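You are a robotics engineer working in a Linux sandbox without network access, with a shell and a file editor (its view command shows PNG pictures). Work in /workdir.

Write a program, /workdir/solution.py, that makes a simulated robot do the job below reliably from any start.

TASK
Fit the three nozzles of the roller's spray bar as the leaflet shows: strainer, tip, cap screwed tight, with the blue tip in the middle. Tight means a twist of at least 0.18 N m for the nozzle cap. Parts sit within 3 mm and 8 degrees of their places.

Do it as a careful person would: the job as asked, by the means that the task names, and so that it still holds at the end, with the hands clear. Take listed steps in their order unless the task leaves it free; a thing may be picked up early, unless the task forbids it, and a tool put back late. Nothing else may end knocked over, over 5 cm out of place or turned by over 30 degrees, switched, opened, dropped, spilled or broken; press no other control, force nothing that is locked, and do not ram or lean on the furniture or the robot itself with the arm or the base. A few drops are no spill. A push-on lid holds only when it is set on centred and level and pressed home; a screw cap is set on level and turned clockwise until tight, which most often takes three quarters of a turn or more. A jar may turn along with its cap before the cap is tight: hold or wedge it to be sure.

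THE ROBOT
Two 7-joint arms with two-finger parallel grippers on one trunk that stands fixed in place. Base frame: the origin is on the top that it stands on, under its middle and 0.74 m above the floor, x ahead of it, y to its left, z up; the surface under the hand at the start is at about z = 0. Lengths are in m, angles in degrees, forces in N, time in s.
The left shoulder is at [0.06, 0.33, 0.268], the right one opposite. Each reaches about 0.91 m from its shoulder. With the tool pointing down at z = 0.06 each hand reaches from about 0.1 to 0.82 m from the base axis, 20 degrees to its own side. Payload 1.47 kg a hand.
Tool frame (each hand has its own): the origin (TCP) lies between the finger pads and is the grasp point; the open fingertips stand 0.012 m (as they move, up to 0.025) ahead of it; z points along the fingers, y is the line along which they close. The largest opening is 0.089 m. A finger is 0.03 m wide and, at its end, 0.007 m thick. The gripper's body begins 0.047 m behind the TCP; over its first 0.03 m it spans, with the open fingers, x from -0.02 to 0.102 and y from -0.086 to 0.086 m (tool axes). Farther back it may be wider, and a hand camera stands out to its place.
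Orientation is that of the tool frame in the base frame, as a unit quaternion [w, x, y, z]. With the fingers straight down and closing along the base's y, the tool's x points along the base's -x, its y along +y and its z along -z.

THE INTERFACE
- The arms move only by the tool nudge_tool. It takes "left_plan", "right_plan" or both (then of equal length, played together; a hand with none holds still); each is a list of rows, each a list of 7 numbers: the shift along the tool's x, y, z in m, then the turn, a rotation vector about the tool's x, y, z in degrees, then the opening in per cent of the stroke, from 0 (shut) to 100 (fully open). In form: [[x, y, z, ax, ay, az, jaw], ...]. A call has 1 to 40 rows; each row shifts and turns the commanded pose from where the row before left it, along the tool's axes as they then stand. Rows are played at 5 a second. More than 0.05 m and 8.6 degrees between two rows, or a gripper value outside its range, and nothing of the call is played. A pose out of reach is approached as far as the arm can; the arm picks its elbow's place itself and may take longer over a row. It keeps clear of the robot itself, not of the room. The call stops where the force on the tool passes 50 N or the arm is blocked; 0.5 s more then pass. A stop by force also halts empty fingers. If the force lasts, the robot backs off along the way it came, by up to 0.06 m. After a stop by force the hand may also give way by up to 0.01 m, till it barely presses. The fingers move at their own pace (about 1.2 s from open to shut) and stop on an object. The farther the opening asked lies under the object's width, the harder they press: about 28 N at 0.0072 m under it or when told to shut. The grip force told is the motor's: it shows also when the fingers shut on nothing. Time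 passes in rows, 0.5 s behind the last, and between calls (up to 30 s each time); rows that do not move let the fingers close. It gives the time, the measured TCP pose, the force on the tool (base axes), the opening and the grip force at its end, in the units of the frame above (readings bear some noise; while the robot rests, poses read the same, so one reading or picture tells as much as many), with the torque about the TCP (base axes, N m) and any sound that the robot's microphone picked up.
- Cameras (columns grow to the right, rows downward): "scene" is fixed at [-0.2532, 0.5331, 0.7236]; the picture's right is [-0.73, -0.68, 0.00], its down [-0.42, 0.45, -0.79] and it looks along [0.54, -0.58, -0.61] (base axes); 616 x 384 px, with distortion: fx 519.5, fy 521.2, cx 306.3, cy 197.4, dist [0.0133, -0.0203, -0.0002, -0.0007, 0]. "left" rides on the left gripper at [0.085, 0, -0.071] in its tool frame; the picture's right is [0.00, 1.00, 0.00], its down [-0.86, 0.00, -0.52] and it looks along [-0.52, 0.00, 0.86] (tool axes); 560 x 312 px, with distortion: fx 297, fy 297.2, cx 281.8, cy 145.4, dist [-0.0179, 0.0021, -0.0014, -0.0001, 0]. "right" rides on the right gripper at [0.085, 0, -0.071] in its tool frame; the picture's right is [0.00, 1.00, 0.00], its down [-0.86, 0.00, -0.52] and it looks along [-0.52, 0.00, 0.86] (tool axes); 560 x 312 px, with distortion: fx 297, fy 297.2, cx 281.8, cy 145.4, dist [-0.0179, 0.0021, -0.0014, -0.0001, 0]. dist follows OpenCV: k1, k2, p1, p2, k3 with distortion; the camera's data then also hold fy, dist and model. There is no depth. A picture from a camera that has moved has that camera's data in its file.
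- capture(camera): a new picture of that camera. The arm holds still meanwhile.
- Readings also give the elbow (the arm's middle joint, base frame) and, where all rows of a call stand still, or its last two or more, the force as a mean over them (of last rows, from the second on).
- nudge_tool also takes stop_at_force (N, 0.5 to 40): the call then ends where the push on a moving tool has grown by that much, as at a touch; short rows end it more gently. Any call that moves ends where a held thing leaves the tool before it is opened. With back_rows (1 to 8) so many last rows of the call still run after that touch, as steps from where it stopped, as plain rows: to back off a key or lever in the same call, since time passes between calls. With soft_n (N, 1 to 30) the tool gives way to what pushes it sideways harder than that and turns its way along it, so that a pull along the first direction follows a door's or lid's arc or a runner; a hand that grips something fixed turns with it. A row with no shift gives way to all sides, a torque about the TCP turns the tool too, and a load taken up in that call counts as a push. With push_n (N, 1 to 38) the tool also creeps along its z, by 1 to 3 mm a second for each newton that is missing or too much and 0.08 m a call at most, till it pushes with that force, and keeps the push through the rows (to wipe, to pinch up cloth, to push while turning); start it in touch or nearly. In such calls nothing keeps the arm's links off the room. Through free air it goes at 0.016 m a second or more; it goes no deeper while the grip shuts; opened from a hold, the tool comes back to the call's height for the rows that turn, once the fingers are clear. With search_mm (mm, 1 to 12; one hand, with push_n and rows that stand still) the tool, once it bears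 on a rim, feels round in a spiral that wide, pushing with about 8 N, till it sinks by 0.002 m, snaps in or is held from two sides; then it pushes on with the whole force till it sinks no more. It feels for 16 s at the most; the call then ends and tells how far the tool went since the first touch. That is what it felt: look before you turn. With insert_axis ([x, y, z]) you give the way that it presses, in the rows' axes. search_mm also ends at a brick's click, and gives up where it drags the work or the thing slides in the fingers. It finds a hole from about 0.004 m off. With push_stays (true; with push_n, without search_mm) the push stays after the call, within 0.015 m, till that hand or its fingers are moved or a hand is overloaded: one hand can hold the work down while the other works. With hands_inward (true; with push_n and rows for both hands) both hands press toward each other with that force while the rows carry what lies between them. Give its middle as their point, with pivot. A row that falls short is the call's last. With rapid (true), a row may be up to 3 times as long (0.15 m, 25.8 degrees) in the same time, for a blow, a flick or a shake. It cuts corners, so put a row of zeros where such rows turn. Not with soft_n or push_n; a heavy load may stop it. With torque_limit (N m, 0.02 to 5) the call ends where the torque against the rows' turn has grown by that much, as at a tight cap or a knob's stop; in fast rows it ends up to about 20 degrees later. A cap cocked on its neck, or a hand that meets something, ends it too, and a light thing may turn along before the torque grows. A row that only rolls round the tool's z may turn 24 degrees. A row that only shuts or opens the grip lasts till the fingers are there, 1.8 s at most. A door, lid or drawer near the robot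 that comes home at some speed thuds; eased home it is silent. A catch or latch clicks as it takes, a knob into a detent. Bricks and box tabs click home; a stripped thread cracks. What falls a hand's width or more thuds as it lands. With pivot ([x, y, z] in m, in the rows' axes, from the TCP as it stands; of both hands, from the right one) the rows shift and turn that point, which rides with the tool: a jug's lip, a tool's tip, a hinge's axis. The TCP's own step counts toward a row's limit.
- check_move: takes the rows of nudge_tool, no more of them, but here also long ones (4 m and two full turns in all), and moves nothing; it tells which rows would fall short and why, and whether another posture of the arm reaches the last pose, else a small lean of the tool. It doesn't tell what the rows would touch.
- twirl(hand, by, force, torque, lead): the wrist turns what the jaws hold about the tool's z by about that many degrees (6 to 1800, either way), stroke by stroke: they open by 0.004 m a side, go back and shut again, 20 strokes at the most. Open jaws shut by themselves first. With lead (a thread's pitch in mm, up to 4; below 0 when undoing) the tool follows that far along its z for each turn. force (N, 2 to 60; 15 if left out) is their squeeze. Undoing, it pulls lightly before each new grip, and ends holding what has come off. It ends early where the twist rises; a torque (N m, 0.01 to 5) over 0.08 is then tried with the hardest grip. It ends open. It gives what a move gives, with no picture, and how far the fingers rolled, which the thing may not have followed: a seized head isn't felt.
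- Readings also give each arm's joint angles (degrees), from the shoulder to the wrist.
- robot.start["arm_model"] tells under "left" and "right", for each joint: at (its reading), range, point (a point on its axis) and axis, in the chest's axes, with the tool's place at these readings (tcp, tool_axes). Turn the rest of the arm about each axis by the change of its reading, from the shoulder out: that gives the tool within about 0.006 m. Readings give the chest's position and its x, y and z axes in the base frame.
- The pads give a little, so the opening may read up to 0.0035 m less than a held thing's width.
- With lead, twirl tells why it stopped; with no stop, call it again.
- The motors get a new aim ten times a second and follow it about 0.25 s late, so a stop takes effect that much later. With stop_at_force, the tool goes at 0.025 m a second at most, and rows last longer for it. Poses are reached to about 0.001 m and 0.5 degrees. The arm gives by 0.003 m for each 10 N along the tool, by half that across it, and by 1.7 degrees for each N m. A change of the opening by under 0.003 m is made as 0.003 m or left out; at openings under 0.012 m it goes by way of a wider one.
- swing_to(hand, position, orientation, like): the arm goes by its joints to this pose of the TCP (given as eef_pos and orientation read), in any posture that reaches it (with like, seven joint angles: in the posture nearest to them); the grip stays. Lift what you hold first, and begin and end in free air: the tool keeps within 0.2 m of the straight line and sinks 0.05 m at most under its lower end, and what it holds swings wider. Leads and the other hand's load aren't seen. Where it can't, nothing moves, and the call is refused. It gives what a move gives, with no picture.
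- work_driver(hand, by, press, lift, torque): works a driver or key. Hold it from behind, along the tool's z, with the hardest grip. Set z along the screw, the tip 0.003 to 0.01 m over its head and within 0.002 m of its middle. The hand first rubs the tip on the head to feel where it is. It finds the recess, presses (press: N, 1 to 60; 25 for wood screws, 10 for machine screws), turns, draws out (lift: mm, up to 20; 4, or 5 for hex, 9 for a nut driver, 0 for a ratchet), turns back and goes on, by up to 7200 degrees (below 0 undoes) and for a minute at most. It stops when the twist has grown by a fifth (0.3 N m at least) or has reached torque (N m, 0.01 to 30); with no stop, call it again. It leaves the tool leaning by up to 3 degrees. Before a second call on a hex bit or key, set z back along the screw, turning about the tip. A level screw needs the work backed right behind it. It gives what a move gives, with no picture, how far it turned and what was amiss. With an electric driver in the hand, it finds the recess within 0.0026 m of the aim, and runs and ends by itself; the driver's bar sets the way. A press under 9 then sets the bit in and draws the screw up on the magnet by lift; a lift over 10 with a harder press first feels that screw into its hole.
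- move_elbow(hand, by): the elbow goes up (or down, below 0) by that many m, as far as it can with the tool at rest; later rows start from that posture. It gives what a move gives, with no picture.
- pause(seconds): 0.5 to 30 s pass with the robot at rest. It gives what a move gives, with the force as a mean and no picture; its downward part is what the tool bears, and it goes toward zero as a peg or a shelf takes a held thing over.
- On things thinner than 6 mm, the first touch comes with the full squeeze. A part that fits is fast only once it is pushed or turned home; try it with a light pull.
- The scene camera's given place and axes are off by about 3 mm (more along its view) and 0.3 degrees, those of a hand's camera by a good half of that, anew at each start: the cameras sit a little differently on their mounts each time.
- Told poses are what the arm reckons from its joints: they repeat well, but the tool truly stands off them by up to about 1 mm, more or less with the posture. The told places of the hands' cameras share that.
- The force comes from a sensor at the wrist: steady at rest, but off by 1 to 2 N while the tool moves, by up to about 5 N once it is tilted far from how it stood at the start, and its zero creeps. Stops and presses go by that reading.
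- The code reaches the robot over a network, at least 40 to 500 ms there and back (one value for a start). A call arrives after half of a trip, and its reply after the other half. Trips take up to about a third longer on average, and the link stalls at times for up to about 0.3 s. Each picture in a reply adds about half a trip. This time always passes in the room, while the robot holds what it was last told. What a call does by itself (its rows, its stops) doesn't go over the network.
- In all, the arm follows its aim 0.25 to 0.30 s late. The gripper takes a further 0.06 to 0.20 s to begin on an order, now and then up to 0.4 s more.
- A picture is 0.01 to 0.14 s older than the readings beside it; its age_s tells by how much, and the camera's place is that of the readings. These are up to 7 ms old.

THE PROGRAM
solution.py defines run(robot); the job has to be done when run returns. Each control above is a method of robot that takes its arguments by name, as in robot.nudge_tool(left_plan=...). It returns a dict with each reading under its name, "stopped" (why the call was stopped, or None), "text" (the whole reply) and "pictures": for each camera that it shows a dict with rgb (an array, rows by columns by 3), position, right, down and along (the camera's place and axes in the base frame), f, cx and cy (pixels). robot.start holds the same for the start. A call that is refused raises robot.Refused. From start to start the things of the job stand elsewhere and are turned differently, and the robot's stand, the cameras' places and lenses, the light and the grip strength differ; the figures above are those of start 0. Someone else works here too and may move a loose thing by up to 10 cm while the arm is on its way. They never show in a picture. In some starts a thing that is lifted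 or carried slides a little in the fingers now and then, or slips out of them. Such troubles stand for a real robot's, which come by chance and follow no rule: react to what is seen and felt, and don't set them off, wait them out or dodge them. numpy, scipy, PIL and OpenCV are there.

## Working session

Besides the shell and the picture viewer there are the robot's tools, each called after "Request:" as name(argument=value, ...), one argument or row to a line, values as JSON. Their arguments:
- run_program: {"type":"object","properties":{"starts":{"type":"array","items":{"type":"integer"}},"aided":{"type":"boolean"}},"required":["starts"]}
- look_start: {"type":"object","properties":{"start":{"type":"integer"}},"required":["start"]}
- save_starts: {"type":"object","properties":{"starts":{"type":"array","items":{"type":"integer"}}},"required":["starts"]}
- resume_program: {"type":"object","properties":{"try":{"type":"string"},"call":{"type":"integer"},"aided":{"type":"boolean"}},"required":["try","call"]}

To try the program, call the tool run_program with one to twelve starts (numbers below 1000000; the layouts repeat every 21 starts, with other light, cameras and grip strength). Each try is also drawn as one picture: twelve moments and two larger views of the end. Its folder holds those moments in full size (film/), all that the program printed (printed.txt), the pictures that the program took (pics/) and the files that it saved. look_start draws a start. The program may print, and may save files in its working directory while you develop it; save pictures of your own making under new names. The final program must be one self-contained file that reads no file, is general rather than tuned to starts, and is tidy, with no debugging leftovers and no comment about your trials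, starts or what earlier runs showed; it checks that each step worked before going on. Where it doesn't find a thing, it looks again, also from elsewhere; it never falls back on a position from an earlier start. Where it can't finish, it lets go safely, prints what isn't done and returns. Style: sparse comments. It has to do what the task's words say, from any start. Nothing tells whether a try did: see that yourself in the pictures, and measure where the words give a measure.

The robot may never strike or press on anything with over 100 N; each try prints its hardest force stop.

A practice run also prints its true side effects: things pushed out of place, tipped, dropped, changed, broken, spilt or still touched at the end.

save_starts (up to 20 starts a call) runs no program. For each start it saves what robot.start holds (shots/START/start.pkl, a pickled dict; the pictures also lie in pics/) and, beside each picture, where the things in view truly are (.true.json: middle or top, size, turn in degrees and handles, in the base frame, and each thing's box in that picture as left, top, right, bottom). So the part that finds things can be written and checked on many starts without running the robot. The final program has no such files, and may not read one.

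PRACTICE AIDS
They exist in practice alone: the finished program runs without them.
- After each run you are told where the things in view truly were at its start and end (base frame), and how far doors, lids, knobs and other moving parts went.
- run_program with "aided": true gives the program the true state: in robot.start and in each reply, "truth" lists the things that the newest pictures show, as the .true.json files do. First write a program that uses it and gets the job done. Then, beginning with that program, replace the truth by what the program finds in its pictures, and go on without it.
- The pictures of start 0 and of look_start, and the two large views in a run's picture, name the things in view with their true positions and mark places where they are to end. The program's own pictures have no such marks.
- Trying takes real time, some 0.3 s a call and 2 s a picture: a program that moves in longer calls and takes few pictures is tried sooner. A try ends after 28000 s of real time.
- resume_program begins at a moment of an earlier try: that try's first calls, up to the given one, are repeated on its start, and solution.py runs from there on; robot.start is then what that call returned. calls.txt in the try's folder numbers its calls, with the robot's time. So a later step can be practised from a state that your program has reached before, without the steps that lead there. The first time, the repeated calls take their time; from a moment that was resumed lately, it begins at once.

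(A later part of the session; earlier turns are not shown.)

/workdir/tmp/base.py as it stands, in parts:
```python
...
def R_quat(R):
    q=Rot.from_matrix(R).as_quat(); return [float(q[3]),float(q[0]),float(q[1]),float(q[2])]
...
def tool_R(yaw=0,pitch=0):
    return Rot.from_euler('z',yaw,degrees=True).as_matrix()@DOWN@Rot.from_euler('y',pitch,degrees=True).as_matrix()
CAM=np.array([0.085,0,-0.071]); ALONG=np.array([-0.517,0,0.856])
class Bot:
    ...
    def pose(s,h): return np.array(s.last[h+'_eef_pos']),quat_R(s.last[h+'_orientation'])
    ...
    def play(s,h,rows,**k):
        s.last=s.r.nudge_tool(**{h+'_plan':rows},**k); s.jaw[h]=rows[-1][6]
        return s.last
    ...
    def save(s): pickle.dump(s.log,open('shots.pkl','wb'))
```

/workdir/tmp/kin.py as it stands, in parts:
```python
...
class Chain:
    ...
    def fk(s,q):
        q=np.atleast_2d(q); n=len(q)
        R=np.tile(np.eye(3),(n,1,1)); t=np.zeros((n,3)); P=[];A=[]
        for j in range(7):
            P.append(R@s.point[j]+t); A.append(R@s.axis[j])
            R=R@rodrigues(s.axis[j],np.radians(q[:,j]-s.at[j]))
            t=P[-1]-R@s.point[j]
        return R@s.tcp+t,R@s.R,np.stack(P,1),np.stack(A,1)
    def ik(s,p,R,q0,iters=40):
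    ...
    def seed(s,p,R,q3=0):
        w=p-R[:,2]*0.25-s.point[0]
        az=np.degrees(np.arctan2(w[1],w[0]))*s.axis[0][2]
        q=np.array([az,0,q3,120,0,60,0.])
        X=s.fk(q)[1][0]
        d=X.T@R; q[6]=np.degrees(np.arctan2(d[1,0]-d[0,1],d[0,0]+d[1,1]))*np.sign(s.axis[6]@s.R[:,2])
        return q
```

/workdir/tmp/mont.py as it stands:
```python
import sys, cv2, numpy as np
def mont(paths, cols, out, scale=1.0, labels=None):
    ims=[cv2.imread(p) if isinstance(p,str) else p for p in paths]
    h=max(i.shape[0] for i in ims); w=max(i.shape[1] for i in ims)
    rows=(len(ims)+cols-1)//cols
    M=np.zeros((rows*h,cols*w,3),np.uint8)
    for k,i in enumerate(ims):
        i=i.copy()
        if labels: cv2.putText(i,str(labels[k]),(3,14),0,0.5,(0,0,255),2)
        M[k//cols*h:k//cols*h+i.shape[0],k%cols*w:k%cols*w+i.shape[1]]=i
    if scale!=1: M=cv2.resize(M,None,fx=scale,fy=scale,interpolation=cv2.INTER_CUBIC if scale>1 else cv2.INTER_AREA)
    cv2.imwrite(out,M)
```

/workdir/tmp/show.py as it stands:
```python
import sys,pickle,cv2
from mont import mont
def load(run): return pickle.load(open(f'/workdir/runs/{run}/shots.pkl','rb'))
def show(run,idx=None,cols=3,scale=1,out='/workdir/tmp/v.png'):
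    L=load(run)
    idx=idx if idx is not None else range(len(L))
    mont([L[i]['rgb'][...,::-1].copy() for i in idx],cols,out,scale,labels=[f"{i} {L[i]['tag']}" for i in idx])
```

```bash
cd /workdir; python3 -c "
import pickle
L=pickle.load(open('/workdir/runs/005_start0/shots.pkl','rb'))
print({k:v for k,v in L[7].items() if k!='rgb'})
"; sed -i 's/^for L in pickle.*/for L in []:/' tmp/t1.py; python3 tmp/t1.py | tail -34
```

```text
{'position': array([ 0.3476, -0.4057,  0.1486]), 'right': array([-0.7593,  0.6509,  0.0012]), 'down': array([0.5565, 0.6482, 0.5197]), 'along': array([ 0.3375,  0.3952, -0.8544]), 'f': 297.0, 'cx': 281.8, 'cy': 145.4, 'fy': 297.2, 'dist': array([-0.0179,  0.0021, -0.0014, -0.0001,  0.    ]), 'model': 'radial', 'age_s': 0.111, 'tag': 'tip', 'cam': 'right', 'state': {'stopped': None, 'taken': ''}}
[[-1.0, -0.0, 0.0], [0.0, -1.0, -0.0], [0.0, -0.0, 1.0]]
left [0.35 0.   0.12] [[ 48.696    3.1431   0.     132.5361  -0.0024  44.3281 138.7073]] [0.]
left [0.1   0.126 0.03 ] [[  78.931   -26.625     0.     -178.6317    0.01     25.2641  168.9306]] [0.]
left [ 0.071 -0.175  0.03 ] [[ 88.7512  24.4759   0.     120.5246  -0.0072  35.0068 178.7668]] [0.]
left [ 0.062 -0.221  0.03 ] [[ 89.7903  31.2552   0.     109.1288  -0.0087  39.6233 179.8062]] [0.]
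left [0.6  0.45 0.03] [[-12.5331  31.5612   0.     108.6057  -0.0088  39.8403  77.4828]] [0.]
left [ 0.5  -0.3   0.12] [[ 55.0713  67.6718   0.      30.5004  -0.0142  80.4415 145.0792]] [0.0494]
right [0.35 0.   0.12] [[ 48.7042   3.1675   0.     132.5213  -0.0034  44.3122 -41.2922]] [0.]
right [0.1   0.126 0.03 ] [[ 85.0003  17.7971   0.     131.3353  -0.0032  30.8686  -4.9951]] [0.]
right [ 0.071 -0.175  0.03 ] [[  85.9766  -52.8958    0.     -167.6468   -0.0099   40.5435   -4.0141]] [0.]
right [ 0.062 -0.221  0.03 ] [[  88.9992 -126.7891    0.     -155.0806   -0.0069  103.59     -0.9962]] [0.0147]
right [0.6  0.45 0.03] [[ 55.3078  74.8487   0.      31.82     0.0015  67.8806 -34.688 ]] [0.2064]
right [ 0.5  -0.3   0.12] [[  3.9075   3.4542   0.     132.1672  -0.0034  44.3796 -86.0889]] [0.]
0 [0.4072, 0.2187, 0.2839] [0.0, 0.001, 1.0, 0.0] [82.2, -38.6, -49.6, 127.8, -28.8, 80.8, -135.5] [0.381, -0.0867, 0.3162] [0.0, -0.001, 1.0, 0.0] [45.1, -15.0, -6.9, 117.9, -1.8, 76.9, -141.3]
1 [0.3175, -0.0402, 0.3665] [0.0, 0.0, 1.0, 0.0] [53.6, -4.9, 1.5, 99.6, 0.2, 85.3, -125.0] [0.395, -0.4198, 0.3693] [0.0, 0.0, 1.0, 0.0] [-55.0, -29.5, 28.9, 117.2, 13.8, 89.2, 150.5]
2 [0.4063, 0.2218, 0.3167] [0.001, 0.0, 1.0, 0.0] [83.0, -39.3, -47.8, 123.0, -28.1, 86.3, -135.5] [0.3707, -0.1267, 0.338] [0.0, 0.001, 1.0, 0.0] [57.3, -22.3, -19.4, 119.5, -7.3, 81.7, -139.7]
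3 [0.3956, 0.2408, 0.2811] [0.001, 0.0, 1.0, 0.0] [52.8, -30.6, -30.8, 132.3, -15.6, 75.2, -150.3] [0.3895, -0.0426, 0.3314] [0.0, 0.001, 1.0, 0.0] [37.3, -8.2, 3.5, 108.8, 0.5, 79.4, -139.3]
4 [0.4005, 0.2334, 0.3024] [0.001, -0.001, 1.0, 0.002] [81.6, -42.1, -47.7, 126.4, -30.0, 85.6, -134.9] [0.3774, -0.1046, 0.3637] [0.0, 0.0, 1.0, 0.0] [47.1, -17.2, -9.7, 112.0, -2.8, 84.9, -141.9]
5 [0.3805, 0.0935, 0.3787] [0.0, 0.001, 1.0, 0.0] [48.0, -15.0, -9.6, 107.5, -2.5, 87.3, -141.3] [0.3966, -0.2396, 0.2992] [0.002, 0.001, 1.0, 0.0] [75.6, -40.2, -44.8, 128.2, -27.4, 83.5, -138.2]
6 [0.3873, -0.0576, 0.3202] [0.0, 0.0, 1.0, 0.0] [46.5, 5.6, 3.6, 95.2, -0.4, 79.2, -129.9] [0.4269, -0.4516, 0.3816] [0.0, 0.0, 1.0, 0.001] [-56.1, -20.1, 29.9, 108.7, 9.9, 88.9, 152.1]
7 [0.4543, 0.4052, 0.3183] [-0.001, 0.001, 1.0, 0.0] [-67.4, -23.8, 46.6, 117.1, 17.3, 80.3, 153.5] [0.3897, 0.0298, 0.2778] [0.0, -0.001, 1.0, -0.001] [82.6, 2.5, -35.8, 106.3, 1.5, 71.8, -133.8]
8 [0.4061, 0.4391, 0.3323] [0.0, 0.001, 1.0, 0.0] [-57.4, -27.3, 31.1, 121.5, 13.9, 82.6, 148.9] [0.4619, 0.0224, 0.3063] [0.0, 0.0, 1.0, 0.0] [33.0, 11.2, 9.3, 90.4, -1.8, 78.6, -137.5]
9 [0.4619, 0.0295, 0.34] [0.001, 0.0, 1.0, 0.0] [26.5, 4.6, 10.8, 93.1, -0.9, 82.2, -142.6] [0.3812, -0.2629, 0.3104] [0.001, 0.0, 1.0, -0.001] [72.7, -45.1, -42.2, 129.1, -28.6, 87.7, -138.7]
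10 [0.4991, 0.0337, 0.2881] [0.001, 0.0, 1.0, 0.0] [10.8, 10.9, 25.8, 94.9, -4.9, 75.3, -142.5] [0.362, -0.2882, 0.3798] [0.001, 0.0, 1.0, 0.001] [75.2, -49.3, -38.0, 119.3, -28.4, 101.6, -138.0]
11 [0.3823, 0.5144, 0.3362] [-0.001, -0.001, 1.0, 0.0] [-58.7, -23.0, 23.3, 119.7, 8.9, 81.8, 141.8] [0.4626, 0.0123, 0.353] [0.0, 0.0, 1.0, 0.0] [33.4, 10.7, 8.1, 83.4, -1.5, 86.0, -138.6]
12 [0.406, 0.2225, 0.3315] [0.001, 0.0, 1.0, 0.0] [83.6, -39.3, -47.1, 120.6, -27.7, 88.6, -135.5] [0.4559, -0.0763, 0.2787] [-0.001, 0.001, 1.0, 0.001] [27.1, -1.4, 5.4, 110.2, 0.3, 71.3, -147.5]
13 [0.4001, 0.5005, 0.3333] [-0.001, 0.0, 1.0, 0.001] [-49.6, -20.4, 19.0, 118.8, 6.5, 80.6, 147.2] [0.3851, 0.0705, 0.3745] [0.0, 0.0, 1.0, 0.0] [47.2, 8.6, 4.2, 82.4, -0.6, 88.9, -128.7]
14 [0.4624, 0.0008, 0.3269] [0.0, 0.001, 1.0, -0.001] [24.8, 8.4, 15.9, 90.9, -2.3, 80.9, -139.1] [0.4124, -0.4906, 0.3214] [0.0, 0.0, 1.0, 0.0] [-67.0, -22.7, 35.0, 119.4, 13.0, 79.7, 143.5]
15 [0.3459, 0.3069, 0.3645] [0.001, 0.001, 1.0, 0.0] [63.0, -49.6, -33.6, 125.0, -25.3, 98.3, -144.3] [0.3198, -0.0253, 0.3711] [0.001, 0.001, 1.0, 0.001] [44.8, -14.7, 4.1, 108.7, 1.0, 85.8, -131.3]
16 [0.3804, 0.516, 0.2952] [0.0, 0.001, 1.0, 0.0] [-34.8, -21.2, 3.9, 126.9, 1.5, 74.3, 148.4] [0.316, 0.0531, 0.375] [0.0, 0.001, 1.0, 0.0] [51.7, -2.7, 4.4, 95.8, 0.2, 86.9, -123.9]
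17 [0.3569, 0.1618, 0.3748] [0.0, 0.0, 1.0, 0.0] [60.9, -28.6, -22.7, 117.2, -10.6, 89.4, -139.1] [0.3552, -0.1655, 0.3778] [0.0, 0.0, 1.0, -0.001] [64.6, -29.9, -25.2, 116.9, -12.2, 90.6, -137.7]
18 [0.425, 0.419, 0.3343] [-0.001, -0.001, 1.0, -0.001] [-30.1, -20.6, 13.4, 119.4, 4.8, 80.8, 161.8] [0.4618, 0.0219, 0.3016] [0.0, -0.001, 1.0, 0.0] [34.4, 11.0, 7.7, 91.5, -1.5, 77.7, -137.8]
19 [0.3839, -0.0766, 0.3544] [0.0, 0.0, 1.0, 0.0] [42.7, 8.9, 9.8, 85.5, -1.5, 85.7, -127.5] [0.3553, -0.3988, 0.3357] [0.0, 0.001, 1.0, 0.0] [-51.5, -39.6, 26.2, 129.3, 16.4, 87.4, 148.6]
20 [0.3643, 0.4147, 0.381] [0.001, 0.0, 1.0, 0.0] [-57.0, -35.9, 27.3, 119.2, 15.7, 93.3, 146.6] [0.3181, 0.0406, 0.3698] [0.0, 0.0, 1.0, 0.0] [50.1, -4.7, 4.8, 98.9, 0.4, 85.8, -125.1]
```

```bash
cd /workdir; cat > tmp/bot2.py <<'E'
class Bot2(Bot):
    def __init__(s,robot):
        super().__init__(robot)
        s.cmd={h:Bot.pose(s,h) for h in ('left','right')}
        s.ch={h:Chain(robot.start['arm_model'][h],np.array(robot.start['chest position'])) for h in ('left','right')}
    def rep(s,what,h):
        p,R=s.cmd[h]; q,Q=s.pose(h); L=s.last
        x=s.ch[h].fk(L[h+'_joint angles'])[0][0]
        print(what,h,np.round(p,4),'err',np.round((q-p)*1e3,1),'deg %.2f'%np.degrees(Rot.from_matrix(Q.T@R).magnitude()),'t',L['clock'],'F',L[h+'_contact_force'],'M',L[h+'_moment'],'w',L[h+'_gripper_width'],L[h+'_grasp_force'],L[h+'_joint angles'],L['stopped'] or '', L.get('sound',''))
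    def go(s,h,p,R=None,jaw=None,step=0.045,ang=8.0,hold=0,**k):
        p=np.array(p,float); R=s.cmd[h][1] if R is None else R
        rows=s.rows(h,p,R,jaw,step,ang,start=s.cmd[h]); rows+=[[0,0,0,0,0,0,rows[-1][6]]]*hold
        for i in range(0,len(rows),40):
            s.play(h,rows[i:i+40],**k)
            if s.last['stopped']: break
        p0=s.cmd[h][0]
        if s.last['stopped']:
            d=(p-p0)/max(1e-9,np.linalg.norm(p-p0)); p=p0+d*((s.pose(h)[0]-p0)@d)
        s.cmd[h]=(p,R); s.rep('go',h)
    def grip(s,h,w):
        s.play(h,[[0,0,0,0,0,0,w/0.089*100]]); s.rep('grip',h)
    def swing(s,h,p,R,q3=0):
        p=np.array(p,float); c=s.ch[h]
        q,e=c.ik(p,R,c.seed(p,R,q3))
        try: s.last=s.r.swing_to(hand=h,position=p.tolist(),orientation=R_quat(R),like=q[0].round(1).tolist())
        except s.r.Refused as ex:
            print('REFUSED',h,p,q[0].round(),e,ex); return False
        s.cmd[h]=(p,R); print('like',q[0].round(1),e.round(4)); s.rep('swing',h); return True
    def lookpose(s,target,dist,yaw,pitch):
        R=tool_R(yaw,pitch); return np.array(target)-R@ALONG*dist-R@CAM,R
    def look(s,h,target,dist,yaw,pitch,swing=False):
        p,R=s.lookpose(target,dist,yaw,pitch)
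        return s.swing(h,p,R) if swing else s.go(h,p,R,hold=2)
    def snap(s,c,tag=''):
        d=super().snap(c,tag); d['state']={k:v for k,v in s.last.items() if k not in('pictures','text')}; return d
    def check(s,h,p,R):
        r=s.r.check_move(**{h+'_plan':s.rows(h,np.array(p),R,step=3,ang=400,start=s.cmd[h])}); print('check',h,p,{k:v for k,v in r.items()})
E
cat > tmp/e3.py <<'E'
def run(robot):
    b=Bot2(robot)
    h='right'
    b.swing('left',[0.15,0.6,0.3],tool_R(-90,0))
    print(b.last['text'])
    t=np.array([0.378,-0.3065,0.01])
    b.swing(h,[0.45,-0.36,0.2],tool_R(-140,0))
    for pitch in (0,-20,-35,-50):
        b.look(h,t,0.15,-170,pitch); b.snap(h,'tip')
    b.go(h,[0.42,-0.3,0.2],tool_R(-170,0))
    # bar from all round
    for yaw in (-20,-60,-100,-140,-180,-220,-260):
        b.look(h,[0.345,-0.01,0.06],0.3,yaw,10,True); b.snap(h,'bar')
    b.look(h,[0.345,-0.01,0.06],0.3,0,0,True); b.snap(h,'bar')
    b.look(h,[0.345,-0.09,0.07],0.18,0,-10); b.snap(h,'bar')
    b.look(h,[0.345,0.09,0.07],0.18,0,-10); b.snap(h,'bar')
    b.go(h,[0.3,0,0.25],tool_R(0,0))
    b.look(h,[0.0,0,0.08],0.35,-190,-15,True); b.snap(h,'post')
    b.look(h,[0.0,0,0.3],0.4,-190,-45,True); b.snap(h,'post')
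    b.look(h,[0.0,0,0.08],0.3,-240,-15,True); b.snap(h,'post')
    b.look(h,[0.0,0,0.08],0.35,-240,-40,True); b.snap(h,'post')
    b.swing(h,[0.2,0.1,0.25],tool_R(-180,0))
    for p in ([0.099,0.126,0.05],[0.061,0.136,0.05],[0.012,0.164,0.05],[0.08,-0.076,0.04],[0.071,-0.175,0.04]):
        b.check(h,p,tool_R(-180,0))
    b.save()
E
cat tmp/base.py tmp/kin.py tmp/bot2.py tmp/e3.py > solution.py
```

```text
(no output)
```

Request:
run_program(
  starts=[0],
)

```text
start 0: the program ran to its end; ended at 54 s after 46 calls; force stops 0; side effects: none; picture: runs/006_start0/film.png
truly, at the start (base frame, m): nozzle strainer middle [0.256, 0.1, 0.016], turned -150.0 degrees; red spray tip middle [0.071, -0.175, 0.011], turned -18.0 degrees; nozzle strainer middle [0.222, -0.09, 0.016], turned -124.0 degrees; blue spray tip middle [0.231, 0.029, 0.011], turned 2.0 degrees; nozzle strainer middle [0.099, 0.126, 0.016], turned -104.0 degrees; red spray tip middle [0.378, -0.306, 0.011], turned -60.0 degrees; nozzle cap middle [0.383, 0.049, 0.009], turned -75.0 degrees; nozzle cap middle [0.289, -0.013, 0.009], turned 100.0 degrees; nozzle cap middle [0.158, -0.085, 0.009], turned 57.0 degrees; spray bar leaflet middle [0.551, 0.056, 0.133], turned -93.0 degrees; hose clips box middle [0.665, 0.47, 0.045], turned -84.0 degrees
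truly, at the end (base frame, m): nozzle strainer middle [0.256, 0.1, 0.016], turned -150.0 degrees; red spray tip middle [0.071, -0.175, 0.011], turned -18.0 degrees; nozzle strainer middle [0.222, -0.09, 0.016], turned -124.0 degrees; blue spray tip middle [0.231, 0.029, 0.011], turned 2.0 degrees; nozzle strainer middle [0.099, 0.126, 0.016], turned -104.0 degrees; nozzle cap middle [0.383, 0.049, 0.009], turned -75.0 degrees; nozzle cap middle [0.289, -0.013, 0.009], turned 100.0 degrees; nozzle cap middle [0.158, -0.085, 0.009], turned 57.0 degrees; spray bar leaflet middle [0.551, 0.056, 0.133], turned -93.0 degrees
.0, 0.02] w 0.0889 0.0 [55.9, 7.1, 5.2, 123.4, -13.0, 45.4, -110.2]  
go right [0.3  0.   0.25] err [-1.2 -0.4 -0.7] deg 0.36 t 41.7 F [-0.1, -0.4, -0.1] M [0.06, 0.0, -0.01] w 0.0889 0.1 [51.8, -12.9, 2.1, 127.1, 0.6, 65.5, -126.4]  
like [ 63.2 -28.9   0.  136.3  14.7  77.4  69.4] [0.]
swing right [ 0.1495 -0.0264  0.276 ] err [-0.3 -0.4  0.3] deg 0.22 t 46.4 F [0.0, 0.0, -0.2] M [0.0, 0.0, -0.01] w 0.0889 0.1 [60.8, -29.1, 1.9, 136.3, 15.7, 77.7, 68.3]  
like [ 30.7  -0.7   0.   94.5  31.9 119.2  48.2] [0.]
swing right [ 0.2738 -0.0483  0.4058] err [-0.   0.4  0. ] deg 0.33 t 48.2 F [-1.0, -0.1, -0.3] M [0.02, -0.06, -0.06] w 0.0889 0.0 [31.9, -1.0, -1.1, 94.8, 31.8, 118.8, 48.2]  
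like [ 81.7 -66.3   0.  164.    9.8  70.7 139.4] [0.]
swing right [ 0.0579 -0.1003  0.2413] err [ 0.3 -0.  -0. ] deg 0.29 t 51.0 F [-0.5, -0.2, -0.2] M [0.04, -0.06, -0.03] w 0.0889 0.0 [78.0, -66.3, 2.8, 163.9, 12.7, 71.3, 136.7]  
REFUSED right [ 0.11022161 -0.19090942  0.19344229] [ -6. -85.   0. 178.  34. 110.  60.] [2.76471707e-16] it found no way there; nothing moved
like [ 72.   -4.1   0.  117.8  -0.   66.2  72. ] [0.]
swing right [0.2  0.1  0.25] err [ 0.2  0.1 -0.3] deg 0.23 t 53.8 F [0.0, -0.6, 0.0] M [0.09, 0.0, 0.01] w 0.0889 0.2 [71.1, -4.0, 0.8, 117.8, 0.0, 66.2, 71.7]  
check right [0.099, 0.126, 0.05] {'stopped': None, 'text': 'every row is in reach', 'every row is in reach': '', 'pictures': {}}
check right [0.061, 0.136, 0.05] {'stopped': None, 'text': 'every row is in reach', 'every row is in reach': '', 'pictures': {}}
check right [0.012, 0.164, 0.05] {'stopped': None, 'text': 'right hand would fall short: row 1 (row 1: the arm would meet the other arm; short by 0.166 m and 0.0 degrees; another posture of the arm reaches the last pose)', 'right hand would fall short': 'row 1 (row 1: the arm would meet the other arm; short by 0.166 m and 0.0 degrees; another posture of the arm reaches the last pose)', 'pictures': {}}
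check right [0.08, -0.076, 0.04] {'stopped': None, 'text': 'every row is in reach', 'every row is in reach': '', 'pictures': {}}
check right [0.071, -0.175, 0.04] {'stopped': None, 'text': 'right hand would fall short: row 1 (row 1: joint 4 at its end (1 is at the shoulder); short by 0.02 m and 0.0 degrees; another posture of the arm reaches the last pose)', 'right hand would fall short': 'row 1 (row 1: joint 4 at its end (1 is at the shoulder); short by 0.02 m and 0.0 degrees; another posture of the arm reaches the last pose)', 'pictures': {}}
```

```bash
cd /workdir; head -c 6500 runs/006_start0/printed.txt | cut -c1-220 | grep -v '^left_\|^right_'; cd tmp; python3 -c "
from show import *
show('006_start0',[0,1,2,3,4,5,6,7,8,9,10,11],3,1.1,'v0.png');show('006_start0',[12,13,14,15,16,17],2,1.5,'v1.png')"
```

```text
like [-71.6 -38.7   0.  138.6   0.   80.1  18.4] [0.]
swing left [0.15 0.6  0.3 ] err [-0.3  0.5 -0.1] deg 0.00 t 3.9 F [0.4, 0.5, 0.1] M [-0.05, 0.07, 0.01] w 0.0889 0.1 [-70.1, -38.6, -1.1, 138.6, -0.7, 80.0, 19.1]  
clock: 3.9
chest position: [-0.0, -0.0, 0.268]
chest axes: [[1.0, 0.0, 0.0], [0.0, 1.0, 0.0], [0.0, 0.0, 1.0]]
like [ -4.4 -13.1   0.  135.6  -0.   57.5 -44.4] [0.]
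swing right [ 0.45 -0.36  0.2 ] err [ 0.1 -0.4  0. ] deg 0.28 t 6.7 F [0.0, 0.2, 0.0] M [-0.03, 0.01, 0.01] w 0.0889 0.1 [-3.9, -13.0, -0.6, 135.5, 0.1, 57.7, -44.4]  
go right [ 0.3707 -0.3078  0.0674] err [-0.2 -0.  -0.1] deg 0.29 t 8.6 F [0.1, -0.2, -0.1] M [0.02, 0.01, 0.0] w 0.0889 0.1 [-3.3, -12.1, 7.9, 160.4, 3.4, 31.7, -8.3]  
go right [ 0.3904 -0.3043  0.0665] err [0.2 0.2 0.5] deg 0.32 t 10.4 F [-0.3, 0.2, -0.2] M [-0.03, -0.02, 0.01] w 0.0889 0.1 [-3.8, 5.1, 9.3, 138.7, -3.0, 56.0, -2.1]  
go right [ 0.4044 -0.3018  0.0613] err [-0.2 -0.2  0.2] deg 0.23 t 12.1 F [-0.4, 0.5, -0.1] M [-0.05, -0.04, 0.03] w 0.0889 0.1 [-2.5, 20.3, 9.0, 121.1, -5.1, 74.2, 0.1]  
go right [ 0.4166 -0.2997  0.0526] err [ 0.  -0.1  0.2] deg 0.18 t 13.8 F [-0.6, 0.4, -0.2] M [-0.04, -0.04, 0.01] w 0.0889 0.1 [-0.5, 35.8, 8.2, 103.1, -5.9, 91.5, 1.1]  
go right [ 0.42 -0.3   0.2 ] err [0.  0.4 0.6] deg 0.15 t 16.1 F [0.1, -0.1, 0.1] M [0.01, 0.01, 0.0] w 0.0889 0.1 [-3.4, -19.4, 7.7, 141.0, 3.1, 58.3, -7.8]  
like [  48.1   -8.4    0.   121.2    9.8   71.1 -115.4] [0.]
swing right [0.3104 0.0026 0.2552] err [-0.  -0.3  0. ] deg 0.26 t 19.0 F [0.1, 0.0, 0.0] M [0.0, 0.02, -0.01] w 0.0889 0.1 [46.0, -8.5, 2.1, 121.4, 10.0, 71.0, -115.4]  
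like [ 48.4  -8.8   0.  123.2  10.7  62.9 -76.2] [0.]
swing right [0.3266 0.0218 0.2552] err [ 0.3 -0.2 -0.1] deg 0.22 t 20.9 F [0.0, 0.0, -0.1] M [0.0, 0.01, 0.0] w 0.0889 0.0 [43.1, -8.8, 4.9, 123.1, 11.7, 63.1, -77.3]  
like [ 48.5  -9.    0.  124.7   6.3  56.  -34.6] [0.]
swing right [0.3514 0.0262 0.2552] err [-0.6 -0.2 -0.3] deg 0.22 t 22.7 F [-0.1, -0.3, 0.1] M [0.03, -0.01, 0.01] w 0.0889 0.1 [45.9, -9.0, 2.4, 124.6, 6.8, 56.1, -34.8]  
like [ 48.3  -9.    0.  125.   -1.8  54.1   9.2] [0.]
swing right [0.3732 0.0136 0.2552] err [-0.1  0.1 -0.3] deg 0.34 t 24.6 F [-0.1, -0.2, 0.1] M [0.02, -0.01, 0.01] w 0.0889 0.1 [46.4, -9.0, 1.6, 124.9, -1.2, 54.3, 8.9]  
like [ 48.1  -8.9   0.  124.1  -8.7  58.4  52.3] [0.]
swing right [ 0.3818 -0.01    0.2552] err [ 0.   0.3 -0.4] deg 0.39 t 26.5 F [0.1, -0.1, 0.0] M [0.01, 0.02, 0.02] w 0.0889 0.1 [41.7, -9.2, 6.1, 124.4, -7.6, 57.9, 51.6]  
like [ 48.4  -8.6   0.  122.4 -10.9  66.4  92.8] [0.]
swing right [ 0.3732 -0.0336  0.2552] err [ 0.2  0.1 -0.6] deg 0.18 t 28.4 F [0.1, 0.1, 0.1] M [-0.01, 0.03, 0.01] w 0.0889 0.1 [44.0, -8.7, 4.0, 122.4, -10.2, 66.2, 92.3]  
like [ 48.6  -8.1   0.  120.5  -8.1  74.1 131.2] [0.]
swing right [ 0.3514 -0.0462  0.2552] err [ 0.2 -0.3 -0.1] deg 0.15 t 30.2 F [0.5, -0.4, 0.0] M [0.06, 0.07, -0.01] w 0.0889 0.1 [47.9, -8.1, 0.6, 120.5, -8.2, 74.1, 131.4]  
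like [  56.1  -16.8    0.   131.2   -0.    65.6 -123.9] [0.]
swing right [ 0.2749 -0.01    0.2458] err [ 0.1  0.  -0.3] deg 0.36 t 36.2 F [0.0, -0.3, 0.1] M [0.05, 0.0, 0.01] w 0.0889 0.1 [57.5, -16.6, -1.2, 131.0, -0.5, 65.9, -123.3]  
go right [ 0.3226 -0.09    0.1504] err [-0.4 -0.6 -0.1] deg 0.21 t 38.0 F [0.1, -0.1, -0.1] M [0.02, 0.02, 0.03] w 0.0889 0.0 [50.0, -20.8, -4.6, 153.3, -13.2, 41.1, -124.9]  
go right [0.3226 0.09   0.1504] err [-0.5  0.4 -0.1] deg 0.17 t 40.0 F [0.0, -0.4, 0.2] M [0.06, 0.0, 0.02] w 0.0889 0.0 [55.9, 7.1, 5.2, 123.4, -13.0, 45.4, -110.2]  
go right [0.3  0.   0.25] err [-1.2 -0.4 -0.7] deg 0.36 t 41.7 F [-0.1, -0.4, -0.1] M [0.06, 0.0, -0.01] w 0.0889 0.1 [51.8, -12.9, 2.1, 127.1, 0.6, 65.5, -126.4]  
like [ 63.2 -28.9   0.  136.3  14.7  77.4  69.4] [0.]
swing right [ 0.1495 -0.0264  0.276 ] err [-0.3 -0.4  0.3] deg 0.22 t 46.4 F [0.0, 0.0, -0.2] M [0.0, 0.0, -0.01] w 0.0889 0.1 [60.8, -29.1, 1.9, 136.3, 15.7, 77.7, 68.3]  
like [ 30.7  -0.7   0.   94.5  31.9 119.2  48.2] [0.]
swing right [ 0.2738 -0.0483  0.4058] err [-0.   0.4  0. ] deg 0.33 t 48.2 F [-1.0, -0.1, -0.3] M [0.02, -0.06, -0.06] w 0.0889 0.0 [31.9, -1.0, -1.1, 94.8, 31.8, 118.8, 48.2]  
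like [ 81.7 -66.3   0.  164.    9.8  70.7 139.4] [0.]
swing right [ 0.0579 -0.1003  0.2413] err [ 0.3 -0.  -0. ] deg 0.29 t 51.0 F [-0.5, -0.2, -0.2] M [0.04, -0.06, -0.03] w 0.0889 0.0 [78.0, -66.3, 2.8, 163.9, 12.7, 71.3, 136.7]  
REFUSED right [ 0.11022161 -0.19090942  0.19344229] [ -6. -85.   0. 178.  34. 110.  60.] [2.76471707e-16] it found no way there; nothing moved
like [ 72.   -4.1   0.  117.8  -0.   66.2  72. ] [0.]
swing right [0.2  0.1  0.25] err [ 0.2  0.1 -0.3] deg 0.23 t 53.8 F [0.0, -0.6, 0.0] M [0.09, 0.0, 0.01] w 0.0889 0.2 [71.1, -4.0, 0.8, 117.8, 0.0, 66.2, 71.7]  
check right [0.099, 0.126, 0.05] {'stopped': None, 'text': 'every row is in reach', 'every row is in reach': '', 'pictures': {}}
check right [0.061, 0.136, 0.05] {'stopped': None, 'text': 'every row is in reach', 'every row is in reach': '', 'pictures': {}}
check right [0.012, 0.164, 0.05] {'stopped': None, 'text': 'right hand would fall short: row 1 (row 1: the arm would meet the other arm; short by 0.166 m and 0.0 degrees; another posture of the arm reaches the last pose)
check right [0.08, -0.076, 0.04] {'stopped': None, 'text': 'every row is in reach', 'every row is in reach': '', 'pictures': {}}
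check right [0.071, -0.175, 0.04] {'stopped': None, 'text': 'right hand would fall short: row 1 (row 1: joint 4 at its end (1 is at the shoulder); short by 0.02 m and 0.0 degrees; another posture of the arm reaches the l
```

View /workdir/tmp/v0.png

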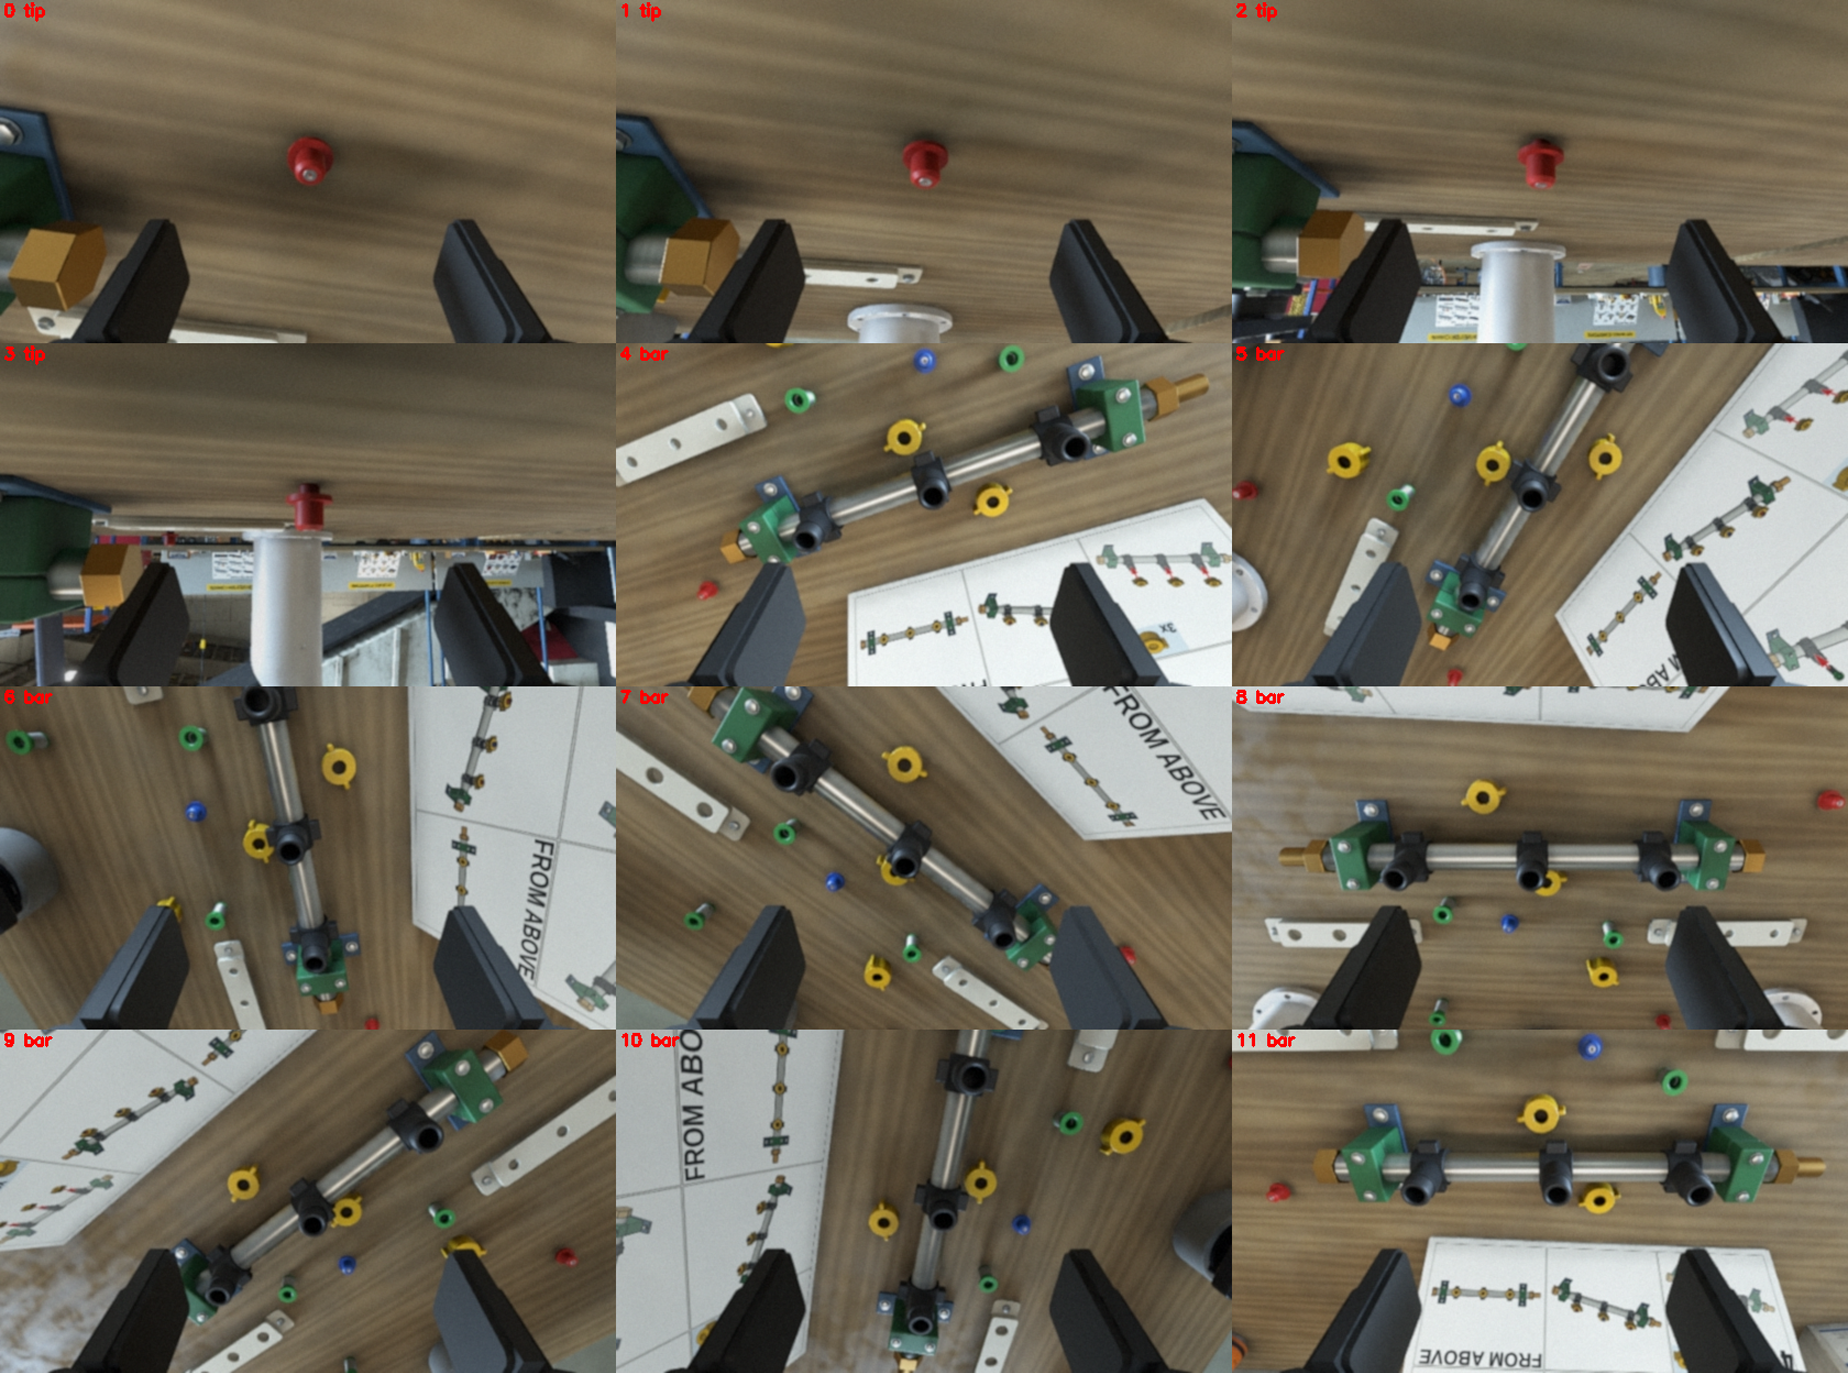

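View /workdir/tmp/v1.png

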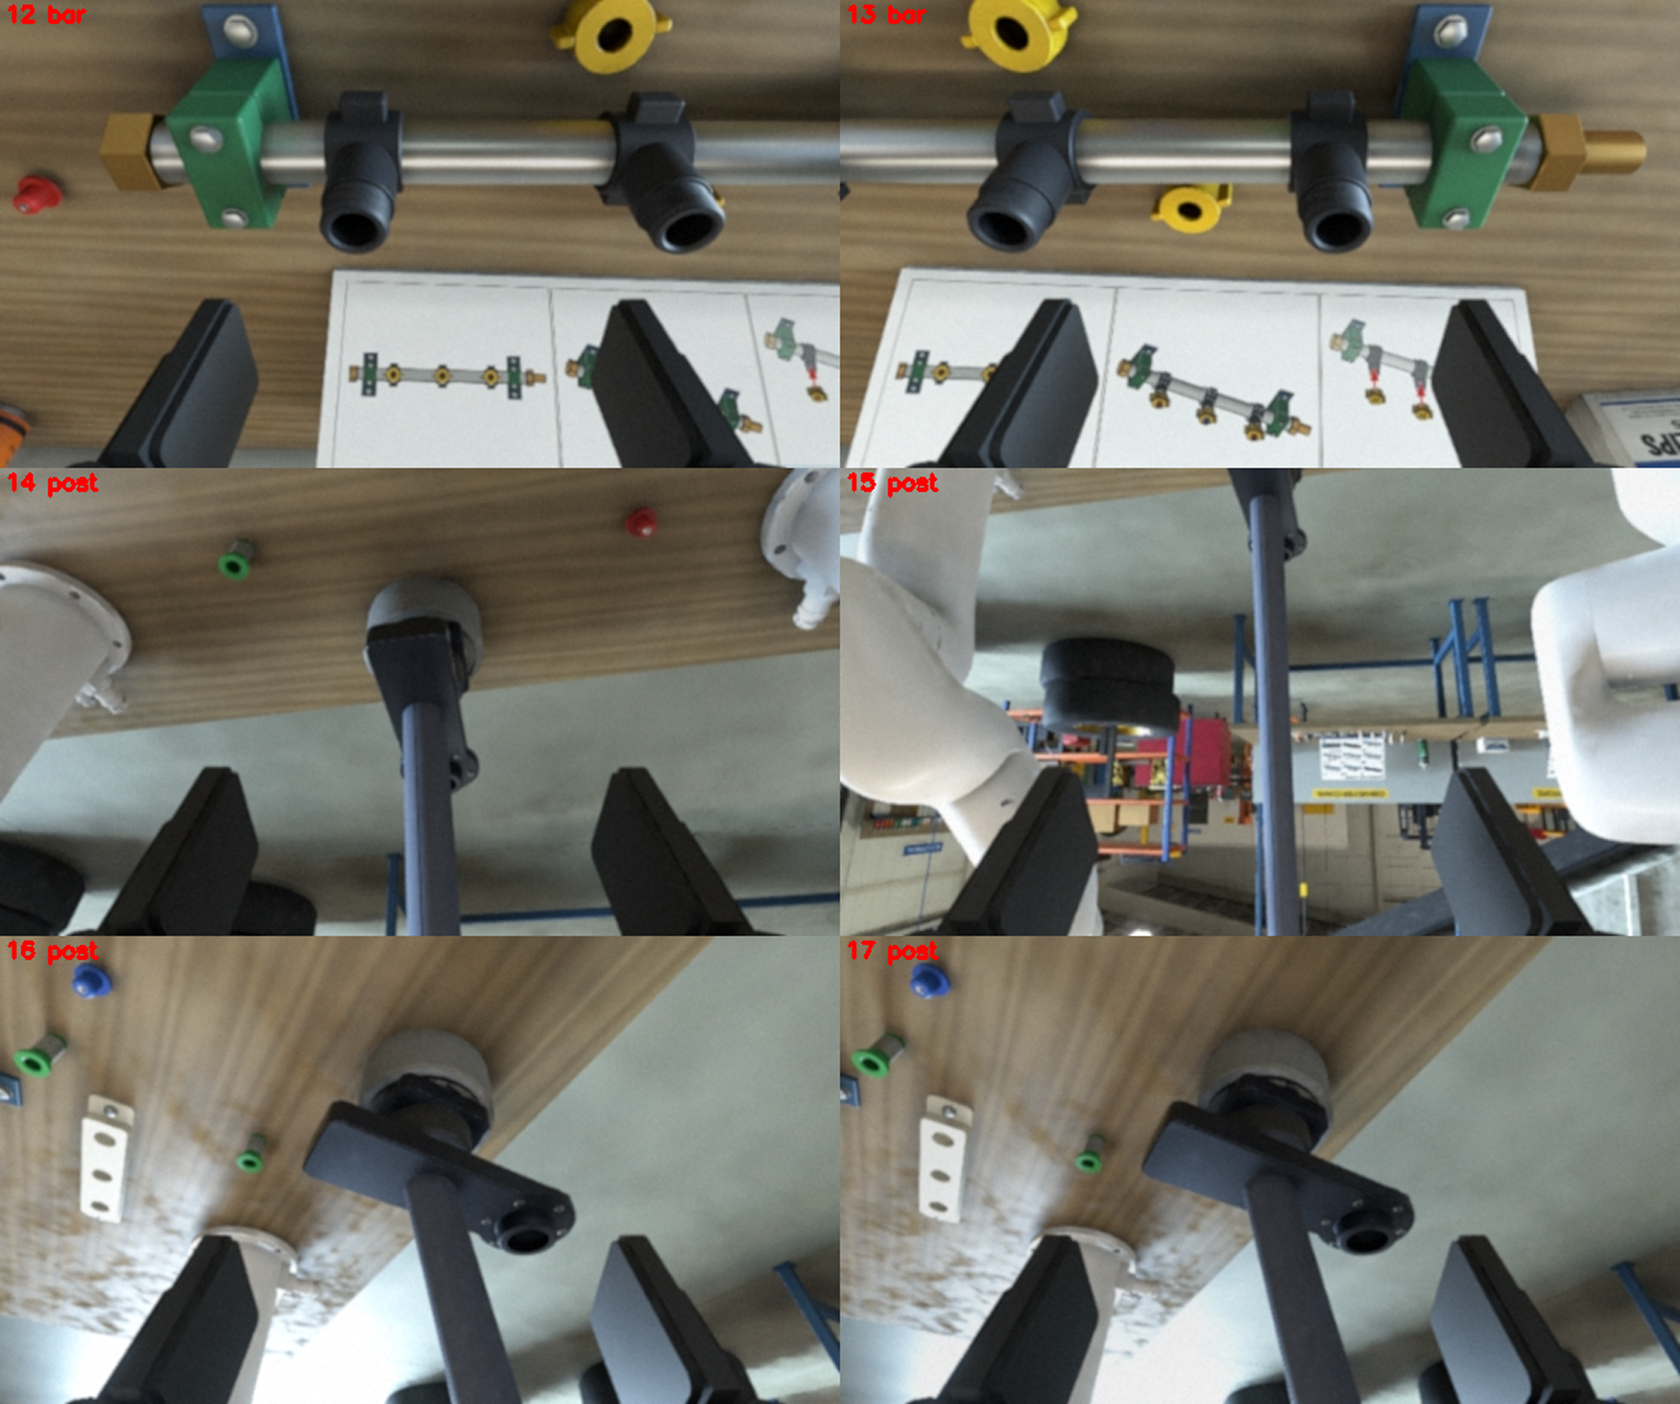

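```bash
cd /workdir/tmp; cat > geo.py <<'E'
import numpy as np, cv2, pickle
from show import load
from mont import mont
def camR(c):
    M=np.array([c['right'],c['down'],c['along']]); u,_,v=np.linalg.svd(M); return u@v
def K(c): return np.array([[c['f'],0,c['cx']],[0,c['fy'],c['cy']],[0,0,1]])
def proj(c,P):
    P=np.atleast_2d(P).astype(float); X=(P-c['position'])@camR(c).T
    return cv2.projectPoints(X,np.zeros(3),np.zeros(3),K(c),c['dist'])[0][:,0]
def ray(c,uv):
    n=cv2.undistortPoints(np.array(uv,float).reshape(-1,1,2),K(c),c['dist'])[:,0]
    d=np.c_[n,np.ones(len(n))]@camR(c); return d/np.linalg.norm(d,axis=1)[:,None]
def tri(obs):
    A=np.zeros((3,3));b=np.zeros(3)
    for c,uv in obs:
        d=ray(c,uv)[0]; M=np.eye(3)-np.outer(d,d); A+=M; b+=M@c['position']
    X=np.linalg.solve(A,b); return X,[np.round(np.linalg.norm(proj(c,X)[0]-uv),1) for c,uv in obs]
def plane(c,uv,z):
    d=ray(c,uv); return c['position']+d*((z-c['position'][2])/d[:,2])[:,None]
def ortho(c,z,x0,x1,y0,y1,res):
    X,Y=np.meshgrid(np.arange(x1,x0,-res),np.arange(y1,y0,-res),indexing='ij')
    uv=proj(c,np.c_[X.ravel(),Y.ravel(),np.full(X.size,z)]).astype(np.float32).reshape(*X.shape,2)
    return cv2.remap(c['rgb'],uv[...,0],uv[...,1],cv2.INTER_CUBIC)
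def crop(c,P,half,scale):
    u,v=proj(c,P)[0]; u0,v0=int(round(u))-half,int(round(v))-half
    M=np.array([[scale,0,-u0*scale+(scale-1)/2],[0,scale,-v0*scale+(scale-1)/2]],float)
    im=cv2.warpAffine(c['rgb'][...,::-1].copy(),M,(2*half*scale,2*half*scale),flags=cv2.INTER_CUBIC)
    return im,(lambda Q:proj(c,Q)@M[:,:2].T+M[:,2])
def circle(cen,r,n=60):
    a=np.linspace(0,2*np.pi,n); return np.array(cen)+r*np.c_[np.cos(a),np.sin(a),0*a]
def draw(im,pts,col=(0,255,255)): cv2.polylines(im,[np.round(pts*16).astype(np.int32)],False,col,1,cv2.LINE_AA,4)
E
cat > t2.py <<'E'
from geo import *
np.set_printoptions(precision=4,suppress=True,linewidth=200)
L=load('006_start0')
def m0(i,x,y): return (L[i],((x-(i%3)*616+.5)/1.1-.5,(y-(i//3)*343.2+.5)/1.1-.5))
def m1(i,x,y): k=i-12; return (L[i],((x-(k%2)*840+.5)/1.5-.5,(y-(k//2)*468+.5)/1.5-.5))
print('nozR',*tri([m0(11,1416,1194),m0(8,1666,879),m0(4,805,541),m1(12,355,228),m0(10,975,1078)]))
print('nozM',*tri([m0(11,1558,1194),m0(8,1529,879),m0(4,934,493),m1(12,690,228),m1(13,1002,228),m0(10,943,1220)]))
print('nozL',*tri([m0(11,1700,1194),m0(8,1393,879),m0(4,1074,447),m1(13,1338,228),m0(10,920,1326)]))
print('boltR near',*tri([m0(11,1358,1158),m1(12,204,138),m0(8,1718,879)]))
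print('boltR far',*tri([m0(11,1364,1196),m1(12,233,218),m0(8,1720,847)]))
print('boltL near',*tri([m0(11,1755,1158),m1(13,1486,138),m0(8,1345,879),m0(4,1123,395)]))
print('boltL far',*tri([m0(11,1749,1196),m1(13,1458,219),m0(8,1344,847),m0(4,1129,440)]))
print('footR near',*tri([m0(11,1379,1114),m1(12,239,30),m0(4,770,489),m0(9,426,1050)][:3]))
print('footL near',*tri([m0(11,1730,1114),m1(13,1450,31),m0(4,1086,371)]))
print('post plate corners',*tri([m1(14,365,648),m1(16,303,1166)]),*tri([m1(14,447,640),m1(16,330,1120)]))
print('ring',*tri([m1(14,455,772),m1(16,530,1238)]))
S=load('004_start0'); 
def m2(x,y): return (S[3],((x-952+.5)/1.7-.5,(y-530.4+.5)/1.7-.5))
for n,(x,y),z in [('rackR',(1062,718),.003),('',(1062,758),.003),('',(1277,718),.003),('',(1080,718),.01),('',(1252,758),.01),('h',(1103,738),.01),('h',(1165,738),.01),('h',(1227,738),.01),('rackL',(1592,720),.003),('',(1806,760),.003),('h',(1642,739),.01),('h',(1705,739),.01),('h',(1768,739),.01)]:
    c,uv=m2(x,y); print(n,plane(c,uv,z))
print('rack hole',*tri([m2(1227,738),m0(4,722,424),m0(7,704,809)][:2]))
print('rack hole',*tri([m2(1642,739),m0(7,704,809),m1(16,105,1139)]))
ims=[]
for i in range(4):
    im,f=crop(L[i],[0.378,-0.3065,0.01],32,7); ims.append(im)
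    for z,r in [(0,.005),(.006,.0105),(.009,.0105),(.009,.0065),(.021,.0055)]: draw(im,f(circle([0.378,-0.3065,z],r)))
    ims.append(crop(L[i],[0.378,-0.3065,0.01],32,7)[0])
mont(ims,4,'v0.png')
E
python3 t2.py
```

```text
nozR [ 0.328  -0.114   0.0934] [np.float64(0.6), np.float64(0.4), np.float64(1.0), np.float64(0.4), np.float64(0.8)]
nozM [0.3279 0.0013 0.0926] [np.float64(0.3), np.float64(0.3), np.float64(2.0), np.float64(1.2), np.float64(1.9), np.float64(0.7)]
nozL [0.3285 0.1159 0.093 ] [np.float64(0.3), np.float64(0.8), np.float64(0.9), np.float64(1.4), np.float64(0.8)]
boltR near [ 0.3121 -0.1741  0.0605] [np.float64(2.0), np.float64(2.3), np.float64(3.0)]
boltR far [ 0.3461 -0.1707  0.067 ] [np.float64(3.0), np.float64(2.2), np.float64(1.6)]
boltL near [0.3123 0.175  0.0602] [np.float64(1.9), np.float64(2.4), np.float64(4.8), np.float64(2.0)]
boltL far [0.3467 0.171  0.0671] [np.float64(4.3), np.float64(0.8), np.float64(1.7), np.float64(2.6)]
footR near [ 0.2903 -0.1712  0.0057] [np.float64(0.9), np.float64(1.0), np.float64(0.4)]
footL near [0.2908 0.1716 0.0058] [np.float64(0.2), np.float64(0.2), np.float64(0.0)]
post plate corners [0.0695 0.0242 0.1061] [np.float64(3.1), np.float64(3.3)] [ 0.0716 -0.0282  0.1138] [np.float64(1.4), np.float64(1.6)]
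ring [-0.0683 -0.0143  0.1252] [np.float64(4.5), np.float64(5.8)]
rackR [[ 0.1953 -0.331   0.003 ]]
 [[ 0.2309 -0.3309  0.003 ]]
 [[ 0.1951 -0.1379  0.003 ]]
 [[ 0.1961 -0.3097  0.01  ]]
 [[ 0.2308 -0.1576  0.01  ]]
h [[ 0.2136 -0.2891  0.01  ]]
h [[ 0.2135 -0.2342  0.01  ]]
h [[ 0.2134 -0.1795  0.01  ]]
rackL [[0.1964 0.1408 0.003 ]]
 [[0.2316 0.3324 0.003 ]]
h [[0.2137 0.1823 0.01  ]]
h [[0.2136 0.2377 0.01  ]]
h [[0.2135 0.2933 0.01  ]]
rack hole [ 0.2129 -0.1815  0.0051] [np.float64(0.1), np.float64(0.1)]
rack hole [0.2137 0.1809 0.0131] [np.float64(0.2), np.float64(0.6), np.float64(0.4)]
```

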